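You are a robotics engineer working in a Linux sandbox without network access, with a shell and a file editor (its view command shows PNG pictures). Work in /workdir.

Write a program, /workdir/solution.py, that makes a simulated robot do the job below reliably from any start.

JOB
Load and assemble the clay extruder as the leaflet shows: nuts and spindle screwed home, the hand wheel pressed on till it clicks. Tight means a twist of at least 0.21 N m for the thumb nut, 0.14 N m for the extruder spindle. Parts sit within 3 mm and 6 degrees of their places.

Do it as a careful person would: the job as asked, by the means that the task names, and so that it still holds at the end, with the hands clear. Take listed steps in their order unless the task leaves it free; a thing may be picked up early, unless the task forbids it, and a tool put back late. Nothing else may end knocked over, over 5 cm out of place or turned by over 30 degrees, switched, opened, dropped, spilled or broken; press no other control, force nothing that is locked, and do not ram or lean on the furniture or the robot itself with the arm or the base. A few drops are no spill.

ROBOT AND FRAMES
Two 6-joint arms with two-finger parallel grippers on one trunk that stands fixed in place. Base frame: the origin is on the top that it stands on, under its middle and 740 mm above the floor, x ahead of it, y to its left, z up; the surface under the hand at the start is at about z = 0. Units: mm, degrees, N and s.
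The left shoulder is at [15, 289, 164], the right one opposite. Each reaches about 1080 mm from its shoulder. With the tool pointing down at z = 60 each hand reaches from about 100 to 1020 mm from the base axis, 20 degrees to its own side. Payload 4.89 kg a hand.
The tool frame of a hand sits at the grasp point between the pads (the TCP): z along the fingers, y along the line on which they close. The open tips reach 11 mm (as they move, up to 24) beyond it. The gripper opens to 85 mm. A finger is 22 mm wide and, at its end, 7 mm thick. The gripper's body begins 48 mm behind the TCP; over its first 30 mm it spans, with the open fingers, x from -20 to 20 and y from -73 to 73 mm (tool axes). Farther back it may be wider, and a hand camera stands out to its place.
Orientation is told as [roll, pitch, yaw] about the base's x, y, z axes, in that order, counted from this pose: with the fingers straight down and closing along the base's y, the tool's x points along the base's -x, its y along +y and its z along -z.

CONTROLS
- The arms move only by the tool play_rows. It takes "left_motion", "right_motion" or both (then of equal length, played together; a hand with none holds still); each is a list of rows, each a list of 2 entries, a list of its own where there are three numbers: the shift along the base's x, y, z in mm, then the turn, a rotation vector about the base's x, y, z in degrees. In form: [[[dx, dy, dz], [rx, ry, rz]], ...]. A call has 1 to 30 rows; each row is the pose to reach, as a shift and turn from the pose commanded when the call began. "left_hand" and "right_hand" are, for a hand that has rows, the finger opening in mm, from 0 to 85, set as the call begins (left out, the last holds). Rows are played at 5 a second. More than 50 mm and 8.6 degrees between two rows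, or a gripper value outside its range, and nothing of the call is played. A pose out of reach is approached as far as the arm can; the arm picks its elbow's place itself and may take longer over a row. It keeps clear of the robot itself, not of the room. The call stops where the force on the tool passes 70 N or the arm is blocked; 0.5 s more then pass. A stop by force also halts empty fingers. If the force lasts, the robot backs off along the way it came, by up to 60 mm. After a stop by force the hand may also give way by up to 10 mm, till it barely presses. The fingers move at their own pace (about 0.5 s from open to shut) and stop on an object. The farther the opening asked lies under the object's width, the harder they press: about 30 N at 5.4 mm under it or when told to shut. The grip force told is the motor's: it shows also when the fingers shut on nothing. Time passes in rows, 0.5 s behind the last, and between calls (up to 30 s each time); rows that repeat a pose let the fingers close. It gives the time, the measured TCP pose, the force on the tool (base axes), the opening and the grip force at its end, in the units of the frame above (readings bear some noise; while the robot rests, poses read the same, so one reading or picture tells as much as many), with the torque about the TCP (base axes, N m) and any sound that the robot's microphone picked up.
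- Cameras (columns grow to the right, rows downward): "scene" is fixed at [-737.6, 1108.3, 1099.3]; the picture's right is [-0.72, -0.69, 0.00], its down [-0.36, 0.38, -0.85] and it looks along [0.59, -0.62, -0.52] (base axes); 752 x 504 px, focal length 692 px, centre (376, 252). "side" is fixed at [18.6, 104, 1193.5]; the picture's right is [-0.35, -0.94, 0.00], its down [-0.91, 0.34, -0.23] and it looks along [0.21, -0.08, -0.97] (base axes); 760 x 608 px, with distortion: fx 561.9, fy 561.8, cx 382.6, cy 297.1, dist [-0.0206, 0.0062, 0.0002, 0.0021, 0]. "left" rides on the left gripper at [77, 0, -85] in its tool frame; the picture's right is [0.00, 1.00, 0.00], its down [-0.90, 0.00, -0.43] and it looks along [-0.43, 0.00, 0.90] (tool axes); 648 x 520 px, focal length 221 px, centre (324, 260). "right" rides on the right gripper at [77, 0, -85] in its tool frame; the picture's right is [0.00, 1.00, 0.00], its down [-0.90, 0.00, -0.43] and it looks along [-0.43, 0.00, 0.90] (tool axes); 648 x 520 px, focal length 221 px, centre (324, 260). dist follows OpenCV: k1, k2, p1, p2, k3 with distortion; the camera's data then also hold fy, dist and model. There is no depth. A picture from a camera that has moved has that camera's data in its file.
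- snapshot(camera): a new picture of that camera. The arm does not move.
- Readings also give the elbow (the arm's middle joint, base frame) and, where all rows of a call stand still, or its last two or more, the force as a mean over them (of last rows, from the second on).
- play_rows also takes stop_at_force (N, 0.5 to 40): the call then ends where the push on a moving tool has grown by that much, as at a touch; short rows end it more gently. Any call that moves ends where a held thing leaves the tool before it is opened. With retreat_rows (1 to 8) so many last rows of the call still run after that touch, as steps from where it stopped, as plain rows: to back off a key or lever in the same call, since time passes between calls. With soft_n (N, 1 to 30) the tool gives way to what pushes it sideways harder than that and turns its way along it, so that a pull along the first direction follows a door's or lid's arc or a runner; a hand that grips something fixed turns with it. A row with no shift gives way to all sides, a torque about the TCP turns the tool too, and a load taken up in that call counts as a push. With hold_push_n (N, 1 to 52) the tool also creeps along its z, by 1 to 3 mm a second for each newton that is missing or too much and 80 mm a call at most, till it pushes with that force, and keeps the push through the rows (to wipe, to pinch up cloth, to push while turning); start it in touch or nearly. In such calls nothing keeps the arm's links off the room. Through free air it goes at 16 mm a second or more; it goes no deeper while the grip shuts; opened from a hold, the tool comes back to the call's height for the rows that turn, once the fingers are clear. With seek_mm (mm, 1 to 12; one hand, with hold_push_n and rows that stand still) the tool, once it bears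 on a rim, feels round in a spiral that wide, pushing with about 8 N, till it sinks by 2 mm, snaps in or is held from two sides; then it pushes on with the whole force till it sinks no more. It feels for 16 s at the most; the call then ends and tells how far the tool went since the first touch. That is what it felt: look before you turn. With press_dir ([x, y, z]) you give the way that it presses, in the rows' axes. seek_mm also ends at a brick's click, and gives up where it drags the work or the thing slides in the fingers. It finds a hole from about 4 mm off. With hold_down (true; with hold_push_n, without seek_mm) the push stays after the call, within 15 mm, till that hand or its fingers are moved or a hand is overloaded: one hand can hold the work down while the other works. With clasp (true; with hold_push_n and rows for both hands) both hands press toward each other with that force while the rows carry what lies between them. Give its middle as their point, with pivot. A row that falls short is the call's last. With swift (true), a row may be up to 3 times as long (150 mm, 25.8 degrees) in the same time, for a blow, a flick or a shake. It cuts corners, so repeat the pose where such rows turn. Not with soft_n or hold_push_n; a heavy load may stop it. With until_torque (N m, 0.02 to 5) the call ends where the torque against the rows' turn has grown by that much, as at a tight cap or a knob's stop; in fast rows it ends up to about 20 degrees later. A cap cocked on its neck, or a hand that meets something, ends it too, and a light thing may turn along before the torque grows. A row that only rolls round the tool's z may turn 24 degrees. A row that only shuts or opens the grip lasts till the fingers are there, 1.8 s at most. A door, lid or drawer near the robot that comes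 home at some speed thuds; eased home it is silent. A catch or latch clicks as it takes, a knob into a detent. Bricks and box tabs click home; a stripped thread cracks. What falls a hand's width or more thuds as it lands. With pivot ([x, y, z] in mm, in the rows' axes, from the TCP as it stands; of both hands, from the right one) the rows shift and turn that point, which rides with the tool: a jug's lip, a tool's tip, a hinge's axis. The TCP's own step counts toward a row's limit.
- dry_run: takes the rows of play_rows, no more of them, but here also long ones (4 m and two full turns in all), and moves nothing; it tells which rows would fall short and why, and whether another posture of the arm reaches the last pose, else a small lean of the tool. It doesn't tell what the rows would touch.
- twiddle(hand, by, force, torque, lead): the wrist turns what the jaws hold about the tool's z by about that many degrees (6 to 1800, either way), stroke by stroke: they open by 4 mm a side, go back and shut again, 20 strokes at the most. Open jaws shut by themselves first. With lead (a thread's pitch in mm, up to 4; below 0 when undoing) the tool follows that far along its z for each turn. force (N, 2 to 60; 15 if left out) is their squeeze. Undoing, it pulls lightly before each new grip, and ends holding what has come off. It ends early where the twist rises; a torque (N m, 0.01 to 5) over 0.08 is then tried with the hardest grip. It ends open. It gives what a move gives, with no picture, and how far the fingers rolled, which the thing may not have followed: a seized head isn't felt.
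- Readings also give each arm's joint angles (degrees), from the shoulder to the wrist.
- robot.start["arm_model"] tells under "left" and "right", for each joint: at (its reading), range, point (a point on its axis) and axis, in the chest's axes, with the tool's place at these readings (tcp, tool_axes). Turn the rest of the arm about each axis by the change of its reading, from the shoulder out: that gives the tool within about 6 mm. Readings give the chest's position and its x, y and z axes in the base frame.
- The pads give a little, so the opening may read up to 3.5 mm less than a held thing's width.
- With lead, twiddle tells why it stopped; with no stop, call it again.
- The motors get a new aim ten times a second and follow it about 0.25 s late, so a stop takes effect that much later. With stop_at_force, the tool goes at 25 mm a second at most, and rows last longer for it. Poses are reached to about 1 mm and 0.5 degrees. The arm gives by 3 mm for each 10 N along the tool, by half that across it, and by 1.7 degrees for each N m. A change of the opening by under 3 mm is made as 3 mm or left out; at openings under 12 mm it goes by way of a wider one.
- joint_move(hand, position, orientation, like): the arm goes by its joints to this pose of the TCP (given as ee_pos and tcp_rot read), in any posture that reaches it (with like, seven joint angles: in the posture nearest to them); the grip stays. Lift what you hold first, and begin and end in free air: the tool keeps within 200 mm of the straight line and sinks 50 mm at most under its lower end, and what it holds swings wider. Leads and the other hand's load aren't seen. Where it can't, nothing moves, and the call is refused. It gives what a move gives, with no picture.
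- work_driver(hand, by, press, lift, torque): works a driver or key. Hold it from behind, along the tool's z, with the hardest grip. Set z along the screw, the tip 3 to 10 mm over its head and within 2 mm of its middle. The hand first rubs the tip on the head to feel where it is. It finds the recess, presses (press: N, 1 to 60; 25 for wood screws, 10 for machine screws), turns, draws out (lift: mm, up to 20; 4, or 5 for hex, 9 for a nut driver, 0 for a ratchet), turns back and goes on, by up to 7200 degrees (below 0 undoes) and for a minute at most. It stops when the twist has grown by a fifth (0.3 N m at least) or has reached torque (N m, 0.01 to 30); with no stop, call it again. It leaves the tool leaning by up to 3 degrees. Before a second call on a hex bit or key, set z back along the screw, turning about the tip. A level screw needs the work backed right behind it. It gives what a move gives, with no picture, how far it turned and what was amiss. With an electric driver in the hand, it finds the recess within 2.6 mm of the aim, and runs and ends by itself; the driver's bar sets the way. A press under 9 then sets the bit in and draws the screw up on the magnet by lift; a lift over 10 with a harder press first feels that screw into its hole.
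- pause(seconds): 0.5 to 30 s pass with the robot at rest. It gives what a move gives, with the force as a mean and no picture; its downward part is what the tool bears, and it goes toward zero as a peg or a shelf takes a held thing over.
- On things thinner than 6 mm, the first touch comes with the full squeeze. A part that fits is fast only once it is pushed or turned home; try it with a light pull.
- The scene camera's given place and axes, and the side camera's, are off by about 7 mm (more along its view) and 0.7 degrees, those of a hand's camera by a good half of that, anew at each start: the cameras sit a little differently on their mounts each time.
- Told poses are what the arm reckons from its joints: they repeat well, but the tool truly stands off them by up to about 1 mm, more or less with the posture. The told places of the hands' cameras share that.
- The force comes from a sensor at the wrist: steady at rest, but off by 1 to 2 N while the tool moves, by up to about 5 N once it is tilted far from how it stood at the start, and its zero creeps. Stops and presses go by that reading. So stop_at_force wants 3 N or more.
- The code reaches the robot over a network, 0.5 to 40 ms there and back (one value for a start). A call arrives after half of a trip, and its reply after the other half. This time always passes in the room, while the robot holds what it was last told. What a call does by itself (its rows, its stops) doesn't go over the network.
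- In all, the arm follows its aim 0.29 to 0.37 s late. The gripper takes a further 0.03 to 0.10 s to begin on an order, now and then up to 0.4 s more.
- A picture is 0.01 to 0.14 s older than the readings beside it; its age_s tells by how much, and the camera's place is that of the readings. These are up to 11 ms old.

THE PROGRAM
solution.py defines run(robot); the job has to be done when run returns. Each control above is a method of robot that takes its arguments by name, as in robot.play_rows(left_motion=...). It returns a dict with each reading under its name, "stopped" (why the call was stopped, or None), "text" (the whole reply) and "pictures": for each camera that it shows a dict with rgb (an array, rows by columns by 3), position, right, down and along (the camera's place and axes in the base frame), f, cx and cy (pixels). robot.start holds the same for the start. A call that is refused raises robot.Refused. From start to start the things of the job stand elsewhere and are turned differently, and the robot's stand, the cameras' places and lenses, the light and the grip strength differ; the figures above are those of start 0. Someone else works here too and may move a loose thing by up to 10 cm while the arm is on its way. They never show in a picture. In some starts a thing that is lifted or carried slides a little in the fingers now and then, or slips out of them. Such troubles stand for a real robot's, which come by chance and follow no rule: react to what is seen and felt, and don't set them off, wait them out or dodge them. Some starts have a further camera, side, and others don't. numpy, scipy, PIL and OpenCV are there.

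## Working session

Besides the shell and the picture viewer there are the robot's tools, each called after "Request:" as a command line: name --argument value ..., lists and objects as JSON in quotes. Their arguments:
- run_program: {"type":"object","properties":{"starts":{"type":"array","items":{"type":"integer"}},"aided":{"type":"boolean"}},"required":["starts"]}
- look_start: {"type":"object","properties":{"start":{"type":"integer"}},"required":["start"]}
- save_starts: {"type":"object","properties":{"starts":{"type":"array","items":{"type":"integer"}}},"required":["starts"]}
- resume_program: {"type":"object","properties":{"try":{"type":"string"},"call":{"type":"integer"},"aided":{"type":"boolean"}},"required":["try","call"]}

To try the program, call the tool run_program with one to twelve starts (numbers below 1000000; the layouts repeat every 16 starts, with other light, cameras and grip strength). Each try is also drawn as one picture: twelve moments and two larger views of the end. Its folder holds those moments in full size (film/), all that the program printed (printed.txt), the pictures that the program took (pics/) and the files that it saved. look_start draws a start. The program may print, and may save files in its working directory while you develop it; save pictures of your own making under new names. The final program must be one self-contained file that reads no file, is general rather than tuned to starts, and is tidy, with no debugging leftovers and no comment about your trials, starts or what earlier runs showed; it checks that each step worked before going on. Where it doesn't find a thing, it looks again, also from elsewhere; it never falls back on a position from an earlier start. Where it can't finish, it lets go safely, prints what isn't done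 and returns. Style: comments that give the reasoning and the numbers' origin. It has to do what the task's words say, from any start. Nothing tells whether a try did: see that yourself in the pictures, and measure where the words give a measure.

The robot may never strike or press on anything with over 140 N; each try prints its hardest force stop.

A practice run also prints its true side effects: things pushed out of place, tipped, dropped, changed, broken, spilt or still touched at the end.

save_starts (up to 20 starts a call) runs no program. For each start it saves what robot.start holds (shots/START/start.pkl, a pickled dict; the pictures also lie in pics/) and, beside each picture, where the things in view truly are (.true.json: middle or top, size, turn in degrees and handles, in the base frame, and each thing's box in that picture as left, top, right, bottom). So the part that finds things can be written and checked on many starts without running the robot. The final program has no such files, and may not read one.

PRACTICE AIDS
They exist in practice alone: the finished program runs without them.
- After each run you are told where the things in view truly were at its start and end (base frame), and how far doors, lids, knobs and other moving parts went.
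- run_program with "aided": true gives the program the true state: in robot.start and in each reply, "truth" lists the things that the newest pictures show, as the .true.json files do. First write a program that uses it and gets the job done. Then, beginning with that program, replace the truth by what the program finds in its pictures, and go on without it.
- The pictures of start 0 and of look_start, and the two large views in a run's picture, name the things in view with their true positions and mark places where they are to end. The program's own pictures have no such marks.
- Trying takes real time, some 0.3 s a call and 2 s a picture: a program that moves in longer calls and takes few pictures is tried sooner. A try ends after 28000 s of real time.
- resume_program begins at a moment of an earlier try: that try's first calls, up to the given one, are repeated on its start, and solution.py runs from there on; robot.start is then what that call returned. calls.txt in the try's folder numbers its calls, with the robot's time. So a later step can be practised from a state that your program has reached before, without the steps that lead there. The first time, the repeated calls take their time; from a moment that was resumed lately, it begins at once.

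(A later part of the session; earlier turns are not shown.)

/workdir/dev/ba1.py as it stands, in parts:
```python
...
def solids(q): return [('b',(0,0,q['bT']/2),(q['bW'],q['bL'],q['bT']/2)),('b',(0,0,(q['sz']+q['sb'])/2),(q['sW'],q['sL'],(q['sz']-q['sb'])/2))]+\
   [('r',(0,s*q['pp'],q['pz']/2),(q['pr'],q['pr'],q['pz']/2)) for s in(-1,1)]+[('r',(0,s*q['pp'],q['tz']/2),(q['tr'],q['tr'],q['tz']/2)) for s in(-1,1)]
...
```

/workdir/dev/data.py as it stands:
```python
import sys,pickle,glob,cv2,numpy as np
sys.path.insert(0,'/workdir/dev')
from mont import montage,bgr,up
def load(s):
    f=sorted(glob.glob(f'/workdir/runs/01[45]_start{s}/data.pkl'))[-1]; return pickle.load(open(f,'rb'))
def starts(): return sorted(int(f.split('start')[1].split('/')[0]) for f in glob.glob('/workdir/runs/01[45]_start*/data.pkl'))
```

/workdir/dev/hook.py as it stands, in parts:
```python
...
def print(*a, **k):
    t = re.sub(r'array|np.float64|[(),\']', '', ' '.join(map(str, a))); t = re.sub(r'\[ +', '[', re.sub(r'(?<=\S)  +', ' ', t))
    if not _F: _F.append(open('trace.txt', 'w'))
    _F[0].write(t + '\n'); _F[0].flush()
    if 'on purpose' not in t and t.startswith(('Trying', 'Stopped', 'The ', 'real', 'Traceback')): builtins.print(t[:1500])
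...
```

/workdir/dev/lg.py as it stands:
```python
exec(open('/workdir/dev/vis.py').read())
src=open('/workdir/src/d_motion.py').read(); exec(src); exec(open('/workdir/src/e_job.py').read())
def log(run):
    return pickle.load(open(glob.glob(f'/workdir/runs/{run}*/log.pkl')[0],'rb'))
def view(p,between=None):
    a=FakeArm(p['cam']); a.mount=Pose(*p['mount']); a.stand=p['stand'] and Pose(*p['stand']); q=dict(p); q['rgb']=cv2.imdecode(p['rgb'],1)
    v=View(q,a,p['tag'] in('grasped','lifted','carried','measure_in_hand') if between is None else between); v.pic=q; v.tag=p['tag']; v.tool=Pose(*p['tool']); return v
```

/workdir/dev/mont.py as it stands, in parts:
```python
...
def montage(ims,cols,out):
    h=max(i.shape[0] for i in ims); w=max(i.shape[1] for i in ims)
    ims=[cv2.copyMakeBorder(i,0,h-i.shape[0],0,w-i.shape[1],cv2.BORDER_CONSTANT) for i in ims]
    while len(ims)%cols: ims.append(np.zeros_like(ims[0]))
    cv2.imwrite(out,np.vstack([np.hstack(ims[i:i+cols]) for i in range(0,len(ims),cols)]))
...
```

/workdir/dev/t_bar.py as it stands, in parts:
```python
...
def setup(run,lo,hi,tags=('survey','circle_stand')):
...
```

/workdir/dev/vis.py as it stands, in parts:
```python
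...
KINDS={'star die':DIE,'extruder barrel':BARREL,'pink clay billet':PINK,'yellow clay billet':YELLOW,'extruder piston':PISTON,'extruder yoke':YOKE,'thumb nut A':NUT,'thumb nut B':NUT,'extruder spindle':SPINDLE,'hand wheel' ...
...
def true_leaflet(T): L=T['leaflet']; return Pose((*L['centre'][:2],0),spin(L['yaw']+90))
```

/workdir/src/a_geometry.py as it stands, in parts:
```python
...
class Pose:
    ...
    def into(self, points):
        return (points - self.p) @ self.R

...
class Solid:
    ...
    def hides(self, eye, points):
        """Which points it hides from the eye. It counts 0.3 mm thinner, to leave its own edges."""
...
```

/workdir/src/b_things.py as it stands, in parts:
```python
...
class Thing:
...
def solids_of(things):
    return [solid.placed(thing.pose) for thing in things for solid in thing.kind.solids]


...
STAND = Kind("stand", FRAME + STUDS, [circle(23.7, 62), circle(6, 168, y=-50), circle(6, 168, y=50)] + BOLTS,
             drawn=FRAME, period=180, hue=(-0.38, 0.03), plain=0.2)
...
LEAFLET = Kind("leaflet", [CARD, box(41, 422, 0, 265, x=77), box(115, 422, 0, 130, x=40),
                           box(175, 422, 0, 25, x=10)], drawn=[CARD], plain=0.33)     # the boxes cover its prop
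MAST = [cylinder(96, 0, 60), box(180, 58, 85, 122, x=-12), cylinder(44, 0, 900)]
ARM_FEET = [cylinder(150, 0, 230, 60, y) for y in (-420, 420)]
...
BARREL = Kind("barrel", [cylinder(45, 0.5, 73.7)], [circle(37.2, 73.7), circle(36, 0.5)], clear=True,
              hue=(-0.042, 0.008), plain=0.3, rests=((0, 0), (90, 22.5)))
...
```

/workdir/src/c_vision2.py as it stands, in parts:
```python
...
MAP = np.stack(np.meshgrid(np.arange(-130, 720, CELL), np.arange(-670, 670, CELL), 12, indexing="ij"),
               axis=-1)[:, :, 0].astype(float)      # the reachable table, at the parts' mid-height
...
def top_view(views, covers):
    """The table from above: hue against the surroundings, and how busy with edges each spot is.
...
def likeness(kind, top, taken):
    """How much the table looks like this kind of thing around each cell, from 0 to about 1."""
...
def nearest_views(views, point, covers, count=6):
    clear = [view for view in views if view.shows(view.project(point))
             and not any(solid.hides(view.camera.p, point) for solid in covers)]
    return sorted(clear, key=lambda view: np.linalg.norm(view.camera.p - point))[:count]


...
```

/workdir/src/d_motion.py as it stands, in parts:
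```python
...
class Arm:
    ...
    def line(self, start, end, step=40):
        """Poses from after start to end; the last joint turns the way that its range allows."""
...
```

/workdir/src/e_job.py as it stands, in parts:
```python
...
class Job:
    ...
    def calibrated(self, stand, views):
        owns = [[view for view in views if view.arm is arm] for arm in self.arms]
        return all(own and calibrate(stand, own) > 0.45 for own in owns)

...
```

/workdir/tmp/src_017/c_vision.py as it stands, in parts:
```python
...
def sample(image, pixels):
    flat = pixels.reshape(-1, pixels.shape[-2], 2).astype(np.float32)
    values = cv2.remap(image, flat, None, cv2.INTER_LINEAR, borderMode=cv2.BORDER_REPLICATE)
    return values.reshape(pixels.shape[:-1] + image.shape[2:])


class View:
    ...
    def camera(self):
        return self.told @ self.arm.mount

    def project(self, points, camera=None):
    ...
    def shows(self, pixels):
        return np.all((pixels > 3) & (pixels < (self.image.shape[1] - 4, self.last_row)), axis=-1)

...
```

```bash
cd /workdir; cat > dev/sets.py <<'EOF'
exec(open('/workdir/dev/lg.py').read())
import os
def initial(name):
    """views of the first survey, truth, covers"""
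    if isinstance(name,int):
        T,arms,V=calibrated(name); V=[v for v in V if v.tag in('survey','stand')]; st=arms['left'].stand
    else:
        L=log(name); last={p['cam']:p for p in L}; P=[]
        for p in L:
            if p['tag'] not in('survey','circle_stand'): break
            P.append(p)
        V=[]
        for p in P:
            q=dict(p); q['mount']=last[p['cam']]['mount']; q['stand']=last[p['cam']]['stand']; V.append(view(q))
        T={t['name']:t for p in P for t in p['truth'] or []}; st=V[-1].arm.stand
    cov=MAST+ARM_FEET+solids_of([Thing(STAND,st),Thing(LEAFLET,true_leaflet(T))])
    return V,T,cov
NAMES=list(starts())+[os.path.basename(r) for r in sorted(glob.glob('/workdir/runs/019*')+glob.glob('/workdir/runs/021*'))]
EOF
cat > dev/t_bh.py <<'EOF'
exec(open('/workdir/dev/sets.py').read())
TOPS={}
for n in NAMES[int(sys.argv[1])::2]:
    V,T,cov=initial(n); top=top_view(V,cov); TOPS[n]=(top.astype(np.float16),T)
    c=np.array([*T['extruder barrel']['centre'][:2],12.]); d=np.linalg.norm(MAP-c,axis=-1)
    lk=likeness(BARREL,top,cov)
    print(n,c[:2],'in',np.round(np.median(top[d<16],axis=0),3).tolist(),'ring',np.round(np.median(top[(d>18)&(d<26)],axis=0),3).tolist(),round(float(lk[d<20].max()),2),flush=True)
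pickle.dump(TOPS,open(f'/workdir/tmp/tops{sys.argv[1]}.pkl','wb'))
EOF
(python dev/t_bh.py 0 > tmp/o0.txt 2>&1 &  python dev/t_bh.py 1 > tmp/o1.txt 2>&1; wait); cat tmp/o0.txt tmp/o1.txt
```

```text
16 [429.   5.] in [-0.036, 0.009, 0.004] ring [-0.026, 0.001, 0.011] 0.85
18 [142. 205.] in [-0.049, 0.005, 0.004] ring [-0.037, -0.003, 0.014] 0.88
20 [191.  -7.] in [-0.046, 0.002, 0.003] ring [-0.032, -0.0, 0.013] 0.92
22 [307. 300.] in [-0.044, 0.014, 0.009] ring [-0.031, 0.007, 0.015] 0.93
24 [395. 171.] in [-0.046, 0.017, 0.003] ring [-0.037, 0.012, 0.015] 0.87
26 [158. 351.] in [-0.05, -0.003, 0.005] ring [-0.04, -0.007, 0.014] 0.82
28 [308. 321.] in [-0.046, -0.003, 0.005] ring [-0.036, -0.001, 0.016] 0.88
30 [379.  69.] in [-0.047, 0.017, 0.008] ring [-0.031, 0.008, 0.016] 0.89
019_start32 [429.   5.] in [-0.045, 0.004, 0.005] ring [-0.035, 0.002, 0.013] 0.87
019_start34 [142. 205.] in [-0.048, 0.017, 0.003] ring [-0.034, 0.006, 0.013] 0.87
019_start36 [191.  -7.] in [-0.041, -0.017, 0.003] ring [-0.03, -0.014, 0.013] 0.66
019_start38 [307. 300.] in [-0.053, 0.022, 0.007] ring [-0.038, 0.022, 0.009] 0.76
019_start40 [395. 171.] in [-0.055, 0.016, 0.003] ring [-0.043, 0.013, 0.014] 0.89
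019_start43 [ -7. 156.] in [-0.071, -0.006, 0.003] ring [-0.052, -0.003, 0.011] 0.74
021_start42 [158. 351.] in [-0.046, 0.003, 0.006] ring [-0.036, -0.001, 0.014] 0.89
021_start45 [385. 148.] in [-0.036, 0.01, 0.006] ring [-0.023, 0.008, 0.014] 0.86
021_start47 [247.  98.] in [-0.032, -0.011, 0.009] ring [-0.018, -0.01, 0.013] 0.62
021_start49 [ 370. -101.] in [-0.04, 0.011, 0.002] ring [-0.031, 0.004, 0.01] 0.91
17 [ 370. -101.] in [-0.039, 0.037, 0.009] ring [-0.034, 0.028, 0.022] 0.49
19 [ 31. 144.] in [-0.059, 0.009, 0.002] ring [-0.042, 0.004, 0.015] 0.9
21 [289. 207.] in [-0.046, 0.019, 0.004] ring [-0.037, 0.013, 0.015] 0.89
23 [349. 209.] in [-0.049, 0.016, 0.004] ring [-0.039, 0.016, 0.016] 0.88
25 [429. 126.] in [-0.039, 0.005, 0.003] ring [-0.029, 0.003, 0.01] 0.94
27 [ -7. 156.] in [-0.058, -0.003, 0.002] ring [-0.042, -0.003, 0.014] 0.83
29 [385. 148.] in [-0.037, 0.006, 0.003] ring [-0.03, 0.003, 0.011] 0.88
31 [247.  97.] in [-0.044, -0.002, 0.008] ring [-0.03, 0.0, 0.014] 0.86
019_start33 [ 370. -101.] in [-0.062, 0.045, 0.001] ring [-0.046, 0.032, 0.008] 0.45
019_start35 [ 31. 144.] in [-0.053, -0.006, 0.003] ring [-0.039, -0.005, 0.015] 0.73
019_start37 [289. 207.] in [-0.064, 0.052, 0.014] ring [-0.054, 0.046, 0.026] 0.45
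019_start39 [349. 209.] in [-0.058, 0.024, 0.004] ring [-0.046, 0.021, 0.014] 0.85
019_start41 [429. 126.] in [-0.056, 0.044, 0.004] ring [-0.042, 0.024, 0.011] 0.55
019_start47 [247.  98.] in [-0.032, -0.009, 0.009] ring [-0.019, -0.01, 0.014] 0.65
021_start44 [308. 321.] in [-0.08, 0.07, 0.005] ring [-0.065, 0.06, 0.011] 0.18
021_start46 [379.  68.] in [-0.044, 0.016, 0.005] ring [-0.03, 0.009, 0.013] 0.89
021_start48 [429.   5.] in [-0.048, 0.01, 0.005] ring [-0.036, 0.005, 0.015] 0.9
021_start50 [142. 205.] in [-0.051, 0.012, 0.003] ring [-0.039, 0.003, 0.013] 0.9
```

```bash
cd /workdir; cat > dev/t_bh2.py <<'EOF'
exec(open('/workdir/dev/vis.py').read())
TOPS={}
for i in (0,1): TOPS.update(pickle.load(open(f'/workdir/tmp/tops{i}.pkl','rb')))
names=['extruder barrel','extruder piston','hand wheel','ribbon die','spindle rest','star die','thumb nut A','yellow clay billet','extruder yoke']
print(names)
for n,(top,T) in TOPS.items():
    top=top.astype(np.float32); o=[]
    for k in names:
        c=np.array([*T[k]['centre'][:2],12.]); d=np.linalg.norm(MAP-c,axis=-1); K=KINDS[k]
        r={'spindle rest':(14,22),'extruder yoke':(0,40)}.get(k,(6,max(K.solids[0].half[:2])*0.75))
        m=(d>=r[0])&(d<r[1]); 
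        if k=='extruder yoke': m&=top[...,0]>0.25
        h=np.median(top[m],axis=0); o.append('%5.2f %5.2f'%tuple(h[:2]))
    print(f'{str(n)[-2:]}',' |'.join(o))
EOF
python dev/t_bh2.py; python - <<'EOF'
import cv2,glob,numpy as np
ims=[]
for r in ('021_start44','019_start37','019_start36','021_start47'):
    f=sorted(glob.glob(f'/workdir/runs/{r}/film/*'))[0]; im=cv2.imread(f); print(f,im.shape); ims.append(cv2.resize(im,(600,402)))
cv2.imwrite('/workdir/tmp/a.png',np.vstack([np.hstack(ims[:2]),np.hstack(ims[2:])]))
EOF
```

```text
['extruder barrel', 'extruder piston', 'hand wheel', 'ribbon die', 'spindle rest', 'star die', 'thumb nut A', 'yellow clay billet', 'extruder yoke']
16 -0.04  0.01 |-0.03  0.10 |-0.04  0.16 |-0.08  0.16 | 0.16 -0.21 | 0.25 -0.92 | 0.15 -0.83 | 0.19 -0.79 | 0.89 -0.01
18 -0.05  0.00 |-0.03  0.09 |-0.04  0.15 |-0.06  0.15 | 0.16 -0.20 | 0.22 -0.86 | 0.16 -0.79 | 0.20 -1.01 | 0.92  0.00
20 -0.05  0.00 |-0.03  0.12 |-0.04  0.16 |-0.07  0.17 | 0.16 -0.21 | 0.19 -0.87 | 0.23 -1.02 | 0.20 -0.99 | 0.88  0.01
22 -0.04  0.01 |-0.03  0.11 |-0.04  0.15 |-0.11  0.22 | 0.17 -0.20 | 0.21 -0.88 | 0.14 -0.77 | 0.19 -0.89 | 0.92 -0.01
24 -0.05  0.02 |-0.04  0.11 |-0.04  0.15 |-0.08  0.19 | 0.15 -0.20 | 0.21 -0.88 | 0.16 -0.81 | 0.18 -0.88 | 0.90 -0.03
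26 -0.05 -0.00 |-0.05  0.12 |-0.04  0.15 |-0.09  0.19 | 0.13 -0.18 | 0.17 -0.84 | 0.20 -0.97 | 0.15 -0.84 | 0.87 -0.01
28 -0.05 -0.00 |-0.04  0.12 |-0.05  0.14 |-0.12  0.19 | 0.16 -0.21 | 0.21 -0.92 | 0.26 -1.05 | 0.16 -0.96 | 0.74  0.05
30 -0.04  0.02 |-0.04  0.11 |-0.05  0.16 |-0.07  0.17 | 0.16 -0.20 | 0.17 -0.83 | 0.20 -0.91 | 0.20 -1.12 | 0.89 -0.00
/workdir/runs/021_start44/film/00_0s.png (400, 640, 3)
/workdir/runs/019_start37/film/00_0s.png (400, 640, 3)
/workdir/runs/019_start36/film/00_0s.png (400, 640, 3)
/workdir/runs/021_start47/film/00_0s.png (400, 640, 3)Traceback (most recent call last):
  File "/workdir/dev/t_bh2.py", line 9, in <module>
    c=np.array([*T[k]['centre'][:2],12.]); d=np.linalg.norm(MAP-c,axis=-1); K=KINDS[k]
                 ~^^^
KeyError: 'thumb nut A'
```

View /workdir/tmp/a.png

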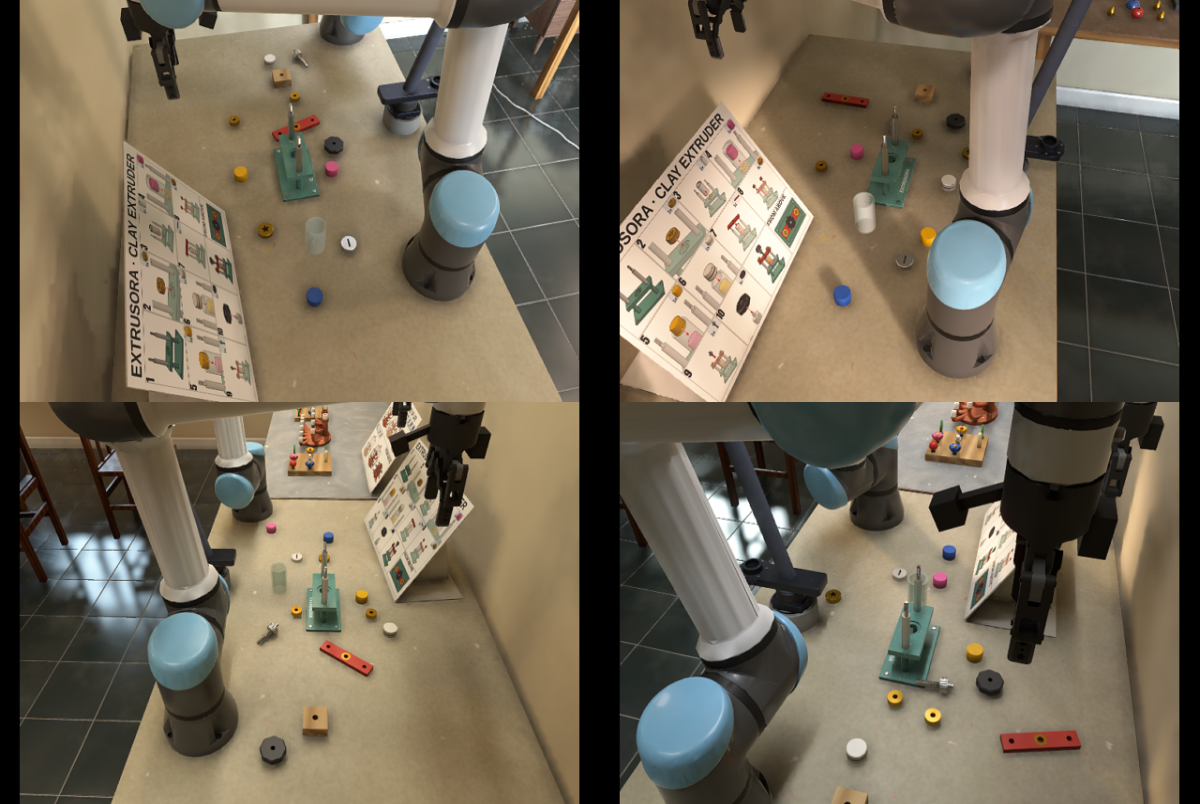

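```bash
cd /workdir; sed -i "s/c=np.array(\[\*T\[k\]\['centre'\]\[:2\],12.\]); d=np.linalg.norm(MAP-c,axis=-1); K=KINDS\[k\]/c=np.array([*(T.get(k) or T['thumb nut'])['centre'][:2],12.]); d=np.linalg.norm(MAP-c,axis=-1); K=KINDS[k]/" dev/t_bh2.py; python dev/t_bh2.py | tail -28; grep -n -B12 -A4 "blocked" runs/021_start42/trace.txt | cut -c1-200 | head -60; ls runs/021_start42/ runs/021_start42/film
```

```text
32 -0.04  0.00 |-0.03  0.10 |-0.04  0.15 |-0.07  0.17 | 0.16 -0.21 | 0.22 -0.88 | 0.26 -1.16 | 0.16 -0.76 | 0.89 -0.01
34 -0.05  0.01 |-0.03  0.10 |-0.04  0.15 |-0.09  0.20 | 0.15 -0.19 | 0.22 -0.88 | 0.16 -0.84 | 0.20 -1.08 | 0.90 -0.01
36 -0.04 -0.02 |-0.04  0.12 |-0.05  0.15 |-0.06  0.19 | 0.16 -0.20 | 0.15 -0.61 |-0.02 -0.46 | 0.19 -1.02 | 0.86  0.01
38 -0.05  0.02 |-0.06  0.09 |-0.02  0.12 |-0.14  0.22 | 0.13 -0.17 | 0.24 -1.00 | 0.22 -0.93 | 0.16 -0.81 | 0.91 -0.06
40 -0.06  0.02 |-0.03  0.10 |-0.05  0.16 |-0.05  0.15 | 0.15 -0.19 | 0.21 -0.86 | 0.23 -1.00 | 0.19 -0.83 | 0.92 -0.01
43 -0.07 -0.01 |-0.04  0.12 |-0.06  0.18 |-0.03  0.19 | 0.15 -0.19 | 0.21 -0.68 | 0.21 -0.88 | 0.19 -0.80 | 0.85  0.01
42 -0.05  0.00 |-0.04  0.11 |-0.04  0.16 |-0.10  0.17 | 0.15 -0.21 | 0.17 -0.83 | 0.13 -0.57 | 0.17 -0.95 | 0.89 -0.02
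45 -0.04  0.01 |-0.05  0.19 |-0.05  0.16 |-0.12  0.20 | 0.16 -0.21 | 0.16 -0.84 | 0.16 -0.84 | 0.18 -0.74 | 0.90 -0.01
47 -0.03 -0.01 |-0.03  0.11 |-0.05  0.15 |-0.07  0.15 | 0.15 -0.18 | 0.22 -0.88 | 0.22 -0.92 | 0.20 -1.00 | 0.90 -0.02
49 -0.04  0.01 |-0.05  0.11 |-0.04  0.16 |-0.09  0.16 | 0.16 -0.20 | 0.16 -0.82 | 0.14 -0.74 | 0.18 -0.97 | 0.90 -0.02
17 -0.04  0.04 |-0.03  0.12 |-0.06  0.15 |-0.07  0.16 | 0.16 -0.19 | 0.18 -0.86 | 0.20 -0.90 | 0.21 -1.01 | 0.91 -0.03
19 -0.06  0.01 |-0.04  0.10 |-0.05  0.17 |-0.07  0.17 | 0.15 -0.19 | 0.22 -0.87 | 0.24 -1.12 | 0.19 -0.98 | 0.91 -0.01
21 -0.05  0.02 |-0.03  0.10 |-0.06  0.18 |-0.10  0.21 | 0.15 -0.19 | 0.20 -0.83 | 0.19 -0.89 | 0.19 -0.92 | 0.93 -0.04
23 -0.05  0.02 |-0.04  0.12 |-0.05  0.17 |-0.09  0.18 | 0.16 -0.20 | 0.21 -0.89 | 0.17 -0.81 | 0.20 -1.12 | 0.91 -0.01
25 -0.04  0.00 |-0.04  0.09 |-0.05  0.16 |-0.08  0.13 | 0.15 -0.20 | 0.26 -0.95 | 0.18 -0.78 | 0.16 -0.90 | 0.78  0.04
27 -0.06 -0.00 |-0.04  0.12 |-0.08  0.17 |-0.08  0.17 | 0.16 -0.26 | 0.22 -0.81 | 0.27 -1.10 | 0.18 -0.78 | 0.85 -0.01
29 -0.04  0.01 |-0.10  0.19 |-0.04  0.15 |-0.11  0.19 | 0.16 -0.20 | 0.17 -0.83 | 0.26 -1.00 | 0.15 -0.73 | 0.84  0.02
31 -0.04 -0.00 |-0.05  0.11 |-0.04  0.15 |-0.07  0.17 | 0.15 -0.18 | 0.22 -0.84 | 0.17 -0.85 | 0.19 -1.00 | 0.93 -0.03
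33 -0.06  0.04 |-0.04  0.12 |-0.06  0.16 |-0.07  0.18 | 0.15 -0.18 | 0.19 -0.86 | 0.18 -0.81 | 0.19 -0.92 | 0.90 -0.02
35 -0.05 -0.01 |-0.08  0.17 |-0.05  0.16 |-0.10  0.20 | 0.14 -0.20 | 0.14 -0.75 | 0.12 -0.70 | 0.13 -0.81 | 0.87 -0.02
37 -0.06  0.05 |-0.03  0.10 |-0.07  0.17 |-0.11  0.22 | 0.16 -0.19 | 0.20 -0.95 | 0.23 -1.18 | 0.19 -1.29 | 0.90 -0.05
39 -0.06  0.02 |-0.04  0.12 |-0.07  0.17 |-0.09  0.19 | 0.15 -0.20 | 0.21 -0.87 | 0.19 -0.83 | 0.21 -1.16 | 0.90 -0.01
41 -0.05  0.04 |-0.03  0.10 |-0.05  0.16 |-0.11  0.21 | 0.15 -0.19 | 0.24 -0.98 | 0.23 -0.99 | 0.18 -1.11 | 0.81  0.04
47 -0.03 -0.01 |-0.03  0.11 |-0.05  0.16 |-0.07  0.15 | 0.16 -0.19 | 0.22 -0.87 | 0.23 -0.96 | 0.20 -0.99 | 0.94 -0.03
44 -0.08  0.07 |-0.04  0.12 |-0.06  0.17 |-0.06  0.20 | 0.14 -0.18 | 0.24 -0.97 | 0.20 -0.94 | 0.19 -1.29 | 0.84  0.02
46 -0.04  0.01 |-0.04  0.11 |-0.06  0.17 |-0.09  0.19 | 0.16 -0.20 | 0.18 -0.84 | 0.22 -1.01 | 0.20 -1.13 | 0.90 -0.02
48 -0.05  0.01 |-0.03  0.10 |-0.05  0.16 |-0.05  0.15 | 0.16 -0.20 | 0.22 -0.92 | 0.26 -1.08 | 0.19 -0.78 | 0.91  0.00
50 -0.05  0.01 |-0.04  0.10 |-0.04  0.15 |-0.11  0.19 | 0.16 -0.20 | 0.23 -0.88 | 0.17 -0.85 | 0.20 -1.06 | 0.91 -0.01
144-1147 r thumb located 0.51 [-0.2 -2.3 0. ]
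145-1153 r thumb grasped [519. -279.3 28.7] lean 0 op 27.5 18.9 err [-3.3 -0. -0. ] tilt 180 0
146-1155 r thumb lifted lean 0 op 27.5 18.6 err [-3. -1.1 -0.6] tilt 180 0
147-1164 r thumb carried lean 1 op 27.5 18.7 err [-2.7 -0.2 -0.5] tilt 180 0
148-1166 r thumb felt [0.1 0.3 8.8] F [0.5 1.0 -0.6] True
149-   stop 1167 it sank and bears again or is held from two sides; the commanded pose is now the measured one
150-1167 r thumb sought [-2.2 0. -10.6] F [0.6 1.1 1.0] [[-2.3 -0.2 -17.7]]
151-1177 r thumb carried lean 0 op 27.5 18.5 err [-2.6 -0.3 -2.3] tilt 180 0
152-Trying again: the thumb nut doesnt find its way in.
153-1181 r thumb trouble
154-1181 r thumb inspected None [0.4 -50.2 158. ] 0
155-1234 STOCK thumb nut True [[207. -294.3 5.5] 180] true {}
156:   stop 1245 the arm was blocked hand on something outside; the commanded pose is now the measured one
157:Trying again: the right hand was stopped on its way: stopped in row 9 right hand: the arm was blocked hand on something outside; the commanded pose is now the measured one.
158-1245 r thumb trouble
159-1245 r thumb inspected None None
160-1297 STOCK thumb nut True [[207.1 -294.7 5.5] 180] true {}
161:   stop 1308 the arm was blocked hand on something outside; the commanded pose is now the measured one
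162:Trying again: the right hand was stopped on its way: stopped in row 9 right hand: the arm was blocked hand on something outside; the commanded pose is now the measured one.
163-1308 r thumb trouble
164-1308 r thumb inspected None None
165-1360 STOCK thumb nut True [[204.8 -292.7 10.5] 0] true {}
166-1371 r thumb located 0.43 [0.2 -2.6 0. ]
runs/021_start42/:
calls.txt
film
film.png
log.pkl
pics
printed.txt
solution.py
trace.txt

runs/021_start42/film:
00_0s.png
01_45s.png
02_92s.png
03_175s.png
04_296s.png
05_406s.png
06_625s.png
07_895s.png
08_1104s.png
09_1370s.png
10_1605s.png
11_1971s.png
```

```bash
cd /workdir; cat > dev/t_tab.py <<'EOF'
exec(open('/workdir/dev/sets.py').read())
M=np.stack(np.meshgrid(np.arange(-350,950,4),np.arange(-1000,1000,4),0,indexing='ij'),axis=-1)[:,:,0].astype(float)
ims=[]
for n in ['021_start42','021_start44','021_start46','019_start36','019_start37','019_start43']:
    V,T,cov=initial(n); Ls=[]
    for v in V:
        px=v.project(M); seen=v.shows(px)&(v.camera.into(M)[...,2]>10)
        for s in cov: seen[seen]=~s.hides(v.camera.p,M[seen])
        Ls.append(np.where(seen[...,None],sample(v.image,px),np.nan))
    im=np.clip(np.nan_to_num(np.nanmedian(Ls,axis=0))*130,0,255).astype(np.uint8)[::-1,::-1].copy()
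    for x in range(-300,901,100): r=im.shape[0]-1-(x+350)//4; cv2.line(im,(0,r),(12,r),(0,0,255),1); cv2.putText(im,str(x),(14,r+4),0,.35,(0,0,255))
    for y in range(-900,901,300): c=im.shape[1]-1-(y+1000)//4; cv2.putText(im,str(y),(c-10,im.shape[0]-3),0,.35,(0,0,255))
    ims.append(im); print(n,T['leaflet']['centre'],T['leaflet']['yaw'],V[0].arm.stand.p,yaw(V[0].arm.stand))
montage(ims,3,'tmp/a.png')
EOF
python dev/t_tab.py 2>&1 | grep -v Warn; sed -n '1236,1246p' runs/021_start42/calls.txt | cut -c1-300
```

```text
  im=np.clip(np.nan_to_num(np.nanmedian(Ls,axis=0))*130,0,255).astype(np.uint8)[::-1,::-1].copy()
021_start42 [555.0, 217.0, 133.0] -95.0 [314.87  15.19   0.  ] -0.03377600402945803
021_start44 [582.0, 413.0, 133.0] -86.0 [315.01 114.29   0.  ] -0.029744683568746925
021_start46 [608.0, 278.0, 133.0] -95.0 [315.54 -34.53   0.  ] 0.019011230335647597
019_start36 [582.0, 166.0, 133.0] -83.0 [314.29 -84.85   0.  ] 0.06231469596552378
019_start37 [509.0, 419.0, 133.0] -92.0 [265.49  65.28   0.  ] 0.006111396194696644
019_start43 [472.0, 243.0, 133.0] -87.0 [264.14  15.02   0.  ] -0.13264146436231095
1236 1759.4 s play_rows
1237 1763.3 s play_rows
1238 1764.2 s play_rows
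1239 1764.2 s dry_run
1240 1764.5 s dry_run
1241 1764.6 s dry_run
1242 1764.6 s dry_run
1243 1766.1 s play_rows
1244 1766.1 s dry_run
1245 1769.3 s play_rows
1246 1769.3 s dry_run
```

View /workdir/tmp/a.png

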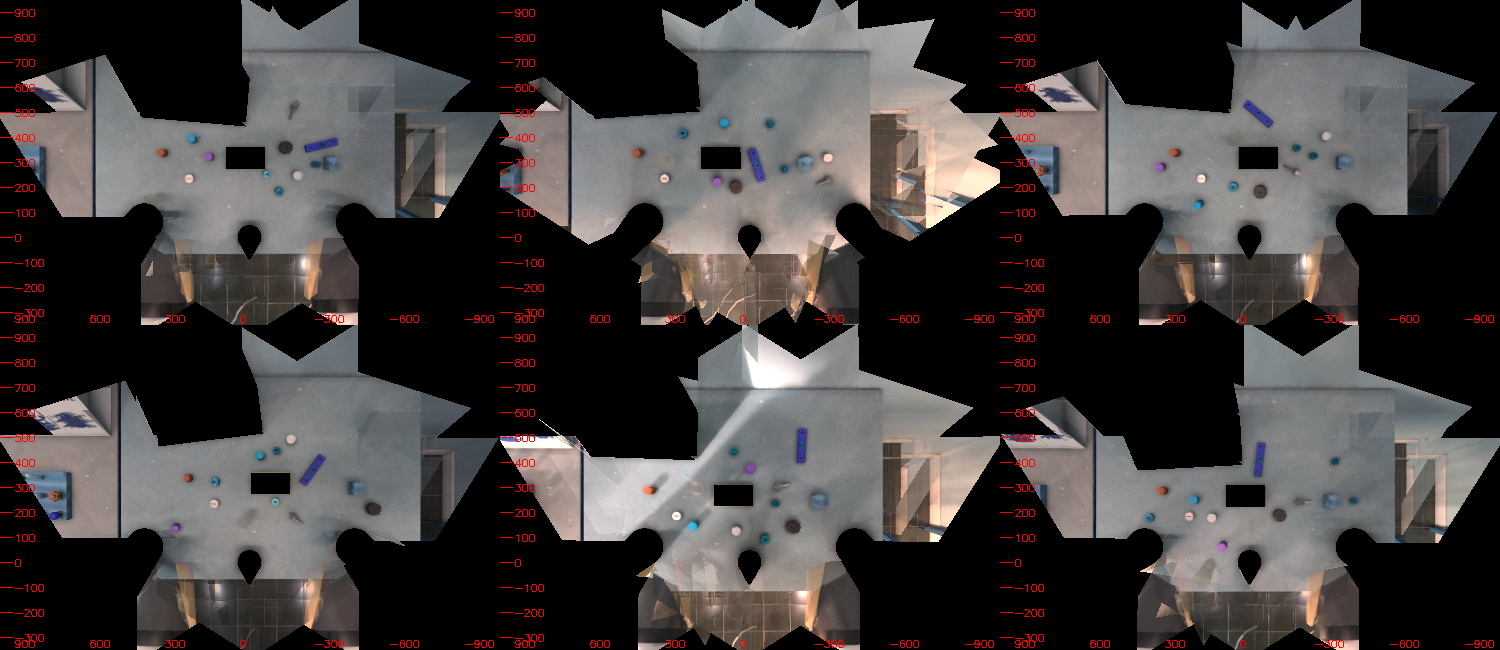

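```bash
cd /workdir; cat > dev/t_tab2.py <<'EOF'
exec(open('/workdir/dev/sets.py').read())
import warnings; warnings.simplefilter('ignore')
for n in starts():
    V,T,cov=initial(n); st=V[0].arm.stand; out=[]
    for ax,lo,hi,others in((0,380,480,np.arange(-450,-50,8)),(0,-430,-330,np.r_[-250:-80:6,80:250:6]-st.p[1]),(1,550,650,np.arange(-100,150,6)),(1,-650,-550,np.arange(-100,200,6))):
        a=np.arange(lo,hi,1.); M=np.zeros((len(a),len(others),3)); M[...,ax]=a[:,None]; M[...,1-ax]=others; M+=st.p; Ls=[]
        for v in V:
            px=v.project(M); seen=v.shows(px)&(v.camera.into(M)[...,2]>10)
            for s in cov: seen[seen]=~s.hides(v.camera.p,M[seen])
            Ls.append(np.where(seen,sample(np.hypot(*v.slopes)[...,0],px),np.nan))
        prof=np.nanmedian(np.nanmedian(Ls,axis=0),axis=1); out.append(a[np.nanargmax(prof)])
    print(n,st.p[:2],out)
EOF
python dev/t_tab2.py; grep -n -B5 -A3 "slipped" runs/01[5-9]*/trace.txt runs/020*/trace.txt | cut -c1-170; grep -n -B4 -A2 "slipped" runs/021*/trace.txt | cut -c1-170
```

```text
16 [314.6  -85.59] [np.float64(423.0), np.float64(-383.0), np.float64(598.0), np.float64(-597.0)]
17 [265.08 -33.94] [np.float64(421.0), np.float64(-384.0), np.float64(600.0), np.float64(-596.0)]
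18 [314.15  14.52] [np.float64(425.0), np.float64(-383.0), np.float64(597.0), np.float64(-600.0)]
19 [214.95  15.61] [np.float64(422.0), np.float64(-383.0), np.float64(599.0), np.float64(-598.0)]
20 [313.96 -84.73] [np.float64(422.0), np.float64(-383.0), np.float64(598.0), np.float64(-598.0)]
21 [265.99  65.66] [np.float64(421.0), np.float64(-383.0), np.float64(599.0), np.float64(-596.0)]
22 [315.33 114.66] [np.float64(423.0), np.float64(-383.0), np.float64(597.0), np.float64(-599.0)]
23 [315.07  14.48] [np.float64(423.0), np.float64(-383.0), np.float64(598.0), np.float64(-599.0)]
24 [264.72  14.84] [np.float64(423.0), np.float64(-384.0), np.float64(599.0), np.float64(-598.0)]
25 [315.48 115.62] [np.float64(422.0), np.float64(-383.0), np.float64(599.0), np.float64(-598.0)]
26 [315.8   16.11] [np.float64(421.0), np.float64(-384.0), np.float64(600.0), np.float64(-598.0)]
27 [264.31  15.4 ] [np.float64(420.0), np.float64(-384.0), np.float64(599.0), np.float64(-599.0)]
28 [314.76 115.62] [np.float64(422.0), np.float64(-384.0), np.float64(598.0), np.float64(-601.0)]
29 [314.48  14.09] [np.float64(422.0), np.float64(-384.0), np.float64(597.0), np.float64(-600.0)]
30 [314.7  -34.55] [np.float64(422.0), np.float64(-384.0), np.float64(600.0), np.float64(-597.0)]
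31 [265.98 -34.07] [np.float64(422.0), np.float64(-383.0), np.float64(600.0), np.float64(-598.0)]
runs/021_start48/trace.txt-90- 777 r thumb located 0.86 [0.3 -0.1 0. ]
runs/021_start48/trace.txt-91- 783 r thumb grasped [402.4 -520.4 29.2] lean 0 op 28.1 25.8 err [0.4 -0.1 -0. ] tilt 1 0
runs/021_start48/trace.txt-92-   stop 785 the held thing left the tool; the commanded pose is now the measured one
runs/021_start48/trace.txt-93- 785 r thumb lifted lean 0 op 22.0 0.1 err [-31.9 50.7 60.8] tilt 180 0
runs/021_start48/trace.txt:94:Trying again: the thumb nut slipped out of the fingers.
runs/021_start48/trace.txt-95- 786 r thumb trouble
runs/021_start48/trace.txt-96- 786 r thumb inspected None [-0.3 -49.3 158. ] 0grep: runs/020*/trace.txt: No such file or directory
```

```bash
cd /workdir; sed -n 86,140p runs/021_start48/trace.txt | cut -c1-210; grep -n "left the tool\|thud" runs/01*/trace.txt runs/01*/printed.txt | cut -c1-160 | head -20
```

```text
 759 r thumb twiddled [-0. 1. -6.4] F [-0.6 -0.1 0.5] None
 760 r thumb twiddled [-0.4 0.7 -7.6] F [0.0 -0.3 0.4] the twist at the wrist rose to the torque asked for
 770 r quality 0.78
 770 r thumb inspected [-0.1 -0.1 -0.1 -0. 0.4 -0. ] [-0.3 -49.3 158. ] 0
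 777 r thumb located 0.86 [0.3 -0.1 0. ]
 783 r thumb grasped [402.4 -520.4 29.2] lean 0 op 28.1 25.8 err [0.4 -0.1 -0. ] tilt 1 0
   stop 785 the held thing left the tool; the commanded pose is now the measured one
 785 r thumb lifted lean 0 op 22.0 0.1 err [-31.9 50.7 60.8] tilt 180 0
Trying again: the thumb nut slipped out of the fingers.
 786 r thumb trouble
 786 r thumb inspected None [-0.3 -49.3 158. ] 0
 839 STOCK thumb nut True [[144.1 -422.9 5.5] 180] true {0 -50 158: 0 144 -422 8: 180}
 852 r thumb located 0.62 [-0.4 0.4 0. ]
 858 r thumb grasped [467.1 -513.3 27.2] lean 48 op 28.1 25.0 err [-0.2 -0.1 -0.2] tilt 180 180
 860 r thumb lifted lean 48 op 28.1 25.1 err [-0.1 -0.7 0.1] tilt 180 180
   stop 863 the held thing left the tool; the commanded pose is now the measured one
Trying again: the right hand was stopped on its way: stopped in row 18 right hand: the held thing left the tool; the commanded pose is now the measured one.
 863 r thumb trouble
 863 r thumb inspected None [-0.3 -49.3 158. ] 0
 916 STOCK thumb nut True [[-172.1 -74.5 14. ] 90] true {0 -50 158: 0 -172 -77 14: 90}
 931 r thumb located 0.5 [0.8 -0.3 0. ]
 937 r thumb grasped [143.2 -157.2 33.1] lean 20 op 27.5 25.4 err [-0.4 0.4 -0.1] tilt 90 90
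 939 r thumb lifted lean 20 op 27.5 24.9 err [-0.9 0.6 0.3] tilt 90 90
   heard thud call 943
   stop 943 the held thing left the tool; the commanded pose is now the measured one
Trying again: the right hand was stopped on its way: stopped in row 13 right hand: the held thing left the tool; the commanded pose is now the measured one.
 943 r thumb trouble
 943 r thumb inspected None [-0.3 -49.3 158. ] 0
 996 STOCK thumb nut False [] true {0 -50 158: 0 235 113 11: 0}
1048 STOCK thumb nut False [] true {0 -49 158: 0 235 114 11: 0}
1100 STOCK thumb nut False [] true {0 -50 158: 0 235 113 11: 0}
Stopped: the thumb nut is not to be seen. Not done: thumb nut spindle hand wheel.
real 977
runs/017_start29/trace.txt:70:   stop 567 the held thing left the tool; the commanded pose is now the measured one
runs/017_start29/trace.txt:71:Trying again: the right hand was stopped on its way: stopped in row 9 right hand: the held thing left the tool; the commanded pose
runs/019_start39/trace.txt:46:   heard thud call 505
runs/019_start39/trace.txt:47:   stop 505 the held thing left the tool; the commanded pose is now the measured one
runs/019_start39/trace.txt:48:Trying again: the right hand was stopped on its way: stopped in row 4 right hand: the held thing left the tool; the commanded pose
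runs/017_start29/printed.txt:1:Trying again: the right hand was stopped on its way: stopped in row 9 right hand: the held thing left the tool; the commanded pos
runs/019_start39/printed.txt:1:Trying again: the right hand was stopped on its way: stopped in row 4 right hand: the held thing left the tool; the commanded pos
```

```bash
cd /workdir; grep -h "STOCK\|DROP" runs/021_start4[5679]/trace.txt runs/021_start50/trace.txt runs/021_start42/trace.txt | cut -c1-170 | uniq -f1 | head -70
```

```text
 135 DROP star die from [-127.4 55.3 95.6]
 188 STOCK star die True [[-126.7 56.9 6.3] 0] true {-126 57 6: 0}
 297 DROP pink billet from [-129.4 213.3 56.7]
 350 STOCK pink billet True [[-128.6 241.7 11.4] 0] true {-128 242 11: 0}
 449 DROP yellow billet from [-42.1 155.8 128.3]
 502 STOCK yellow billet True [[-70.2 152.9 16.5] 90] true {-70 153 17: 90}
 615 DROP piston from [-0.7 0.5 164.4]
 677 STOCK piston True [[-73.2 -38.5 10. ] 0] true {-73 -38 10: 0}
 747 DROP yoke from [-5.7 -37.7 193.8]
 809 STOCK yoke True [[-94.3 -47.1 4.9] 0] true {-94 -47 5: 180}
 868 DROP thumb nut from [-129.8 -20.4 194.1]
 921 STOCK thumb nut True [[-113.6 -11.1 10.5] 0 [115.7 -270.5 10.5] 0] true {116 -271 8: 0 -113 -11 8: 0}
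1001 DROP thumb nut from [89.5 -199.4 193.9]
1054 STOCK thumb nut True [[117.1 -272.5 10.5] 0] true {117 -273 8: 0 1 -50 158: 0}
1214 STOCK spindle True [[128.5 -133.6 14. ] 80] true {113 -132 11: 80}
 136 DROP star die from [-85.4 73.9 201. ]
 189 STOCK star die True [[-112.3 96.5 6.3] 0] true {-112 96 6: 0}
 252 DROP barrel from [40.9 65. 209.6]
 313 STOCK barrel False [] true {134 253 23: 90}
 365 STOCK barrel False [] true {133 254 23: 90}
 417 STOCK barrel False [] true {134 253 23: 90}
 267 DROP star die from [95.8 74.4 132.8]
 320 STOCK star die False [] true {128 93 6: 0}
 372 STOCK star die True [[125.8 94.4 6.3] 0] true {127 93 6: 0}
 492 DROP barrel from [0.7 -0.1 174. ]
 553 STOCK barrel False [] true {15 2 107: 15}
 605 STOCK barrel False [] true {14 2 107: 15}
 657 STOCK barrel False [] true {15 2 107: 15}
 178 DROP barrel from [-0.4 -0.6 159.3]
 239 STOCK barrel False [] true {72 -23 27: 98}
 291 STOCK barrel False [] true {73 -24 27: 98}
 343 STOCK barrel False [] true {72 -23 27: 98}
 186 DROP star die from [9.2 100.6 201.1]
 239 STOCK star die True [[-14. 91.3 6.3] 0] true {-15 90 11: 18}
 409 STOCK barrel True [[-238.5 157.4 37.1] 0] true {-239 156 37: 0}
 434 DROP barrel from [-178.1 116.7 159.9]
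 487 STOCK barrel True [[-238.3 157.9 37.1] 0] true {-239 156 37: 0}
 622 DROP yellow billet from [38.3 2.7 164.1]
 684 STOCK yellow billet True [[142.2 26.5 11.4] 0] true {141 25 11: 0}
 781 DROP yoke from [28.9 -245. 93.1]
 834 STOCK yoke True [[28.6 -244.4 4.9] 0] true {28 -245 5: 0}
 955 DROP thumb nut from [-0.3 50.2 193. ]
1017 STOCK thumb nut False [] true {-1 -51 158: 0 -12 11 158: 0}
 140 DROP star die from [-131.8 -132.1 130.3]
 193 STOCK star die True [[-130.1 -132.5 6.3] 0] true {-130 -133 6: 0}
 306 DROP pink billet from [0.1 0.3 194.8]
 367 STOCK pink billet True [[17.7 244. 11.4] 0] true {17 244 11: 180}
 596 DROP thumb nut from [-23.5 -245.9 193. ]
 649 STOCK thumb nut True [[-61.4 -259.7 10.5] 0] true {-62 -261 8: 180 0 -50 158: 0}
 747 STOCK thumb nut True [[205.1 -294.3 10.5] 0] true {206 -295 8: 180 0 -50 158: 0}
 845 STOCK thumb nut True [[204.6 -292.4 10.5] 0] true {}
 940 STOCK thumb nut True [[204.5 -292.7 10.5] 0] true {207 -295 8: 180 0 -50 158: 0}
1038 STOCK thumb nut True [[206.4 -294. 10.5] 0] true {}
1136 STOCK thumb nut True [[204.1 -291.8 10.5] 0] true {206 -294 8: 180 0 -50 158: 0}
1234 STOCK thumb nut True [[207. -294.3 5.5] 180] true {}
1297 STOCK thumb nut True [[207.1 -294.7 5.5] 180] true {}
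1360 STOCK thumb nut True [[204.8 -292.7 10.5] 0] true {}
```

```bash
cd /workdir; cat > dev/t_see.py <<'EOF'
exec(open('/workdir/dev/t_bar.py').read().split("if __name__")[0])
ims=[]
for run,lo,hi,rel in (('021_start46',252,313,(134,253,23)),('021_start47',492,553,(15,2,107)),('021_start49',178,239,(72,-23,27)),('021_start48',943,996,(235,113,11)),('021_start47',267,320,(128,93,6))):
    V,T,cov=setup(run,lo,hi); c=V[0].arm.stand.p+rel
    near=nearest_views(V,c,[],6); print(run,len(near),len(nearest_views(V,c,cov)),T['leaflet']['centre']-V[0].arm.stand.p)
    for v in (near+near)[:6]:
        u=np.clip(v.project(c).astype(int),40,(608,480)); ims.append(up(bgr(v.pic)[u[1]-40:u[1]+40,u[0]-40:u[0]+40],3))
montage(ims,6,'tmp/a.png')
EOF
python dev/t_see.py
```

```text
021_start46 5 5 [292.46 312.53 133.  ]
021_start47 4 4 [184.65 322.33 133.  ]
021_start49 6 6 [206.4  337.03 133.  ]
021_start48 5 0 [286.73 276.67 133.  ]
021_start47 6 6 [184.65 322.33 133.  ]
```

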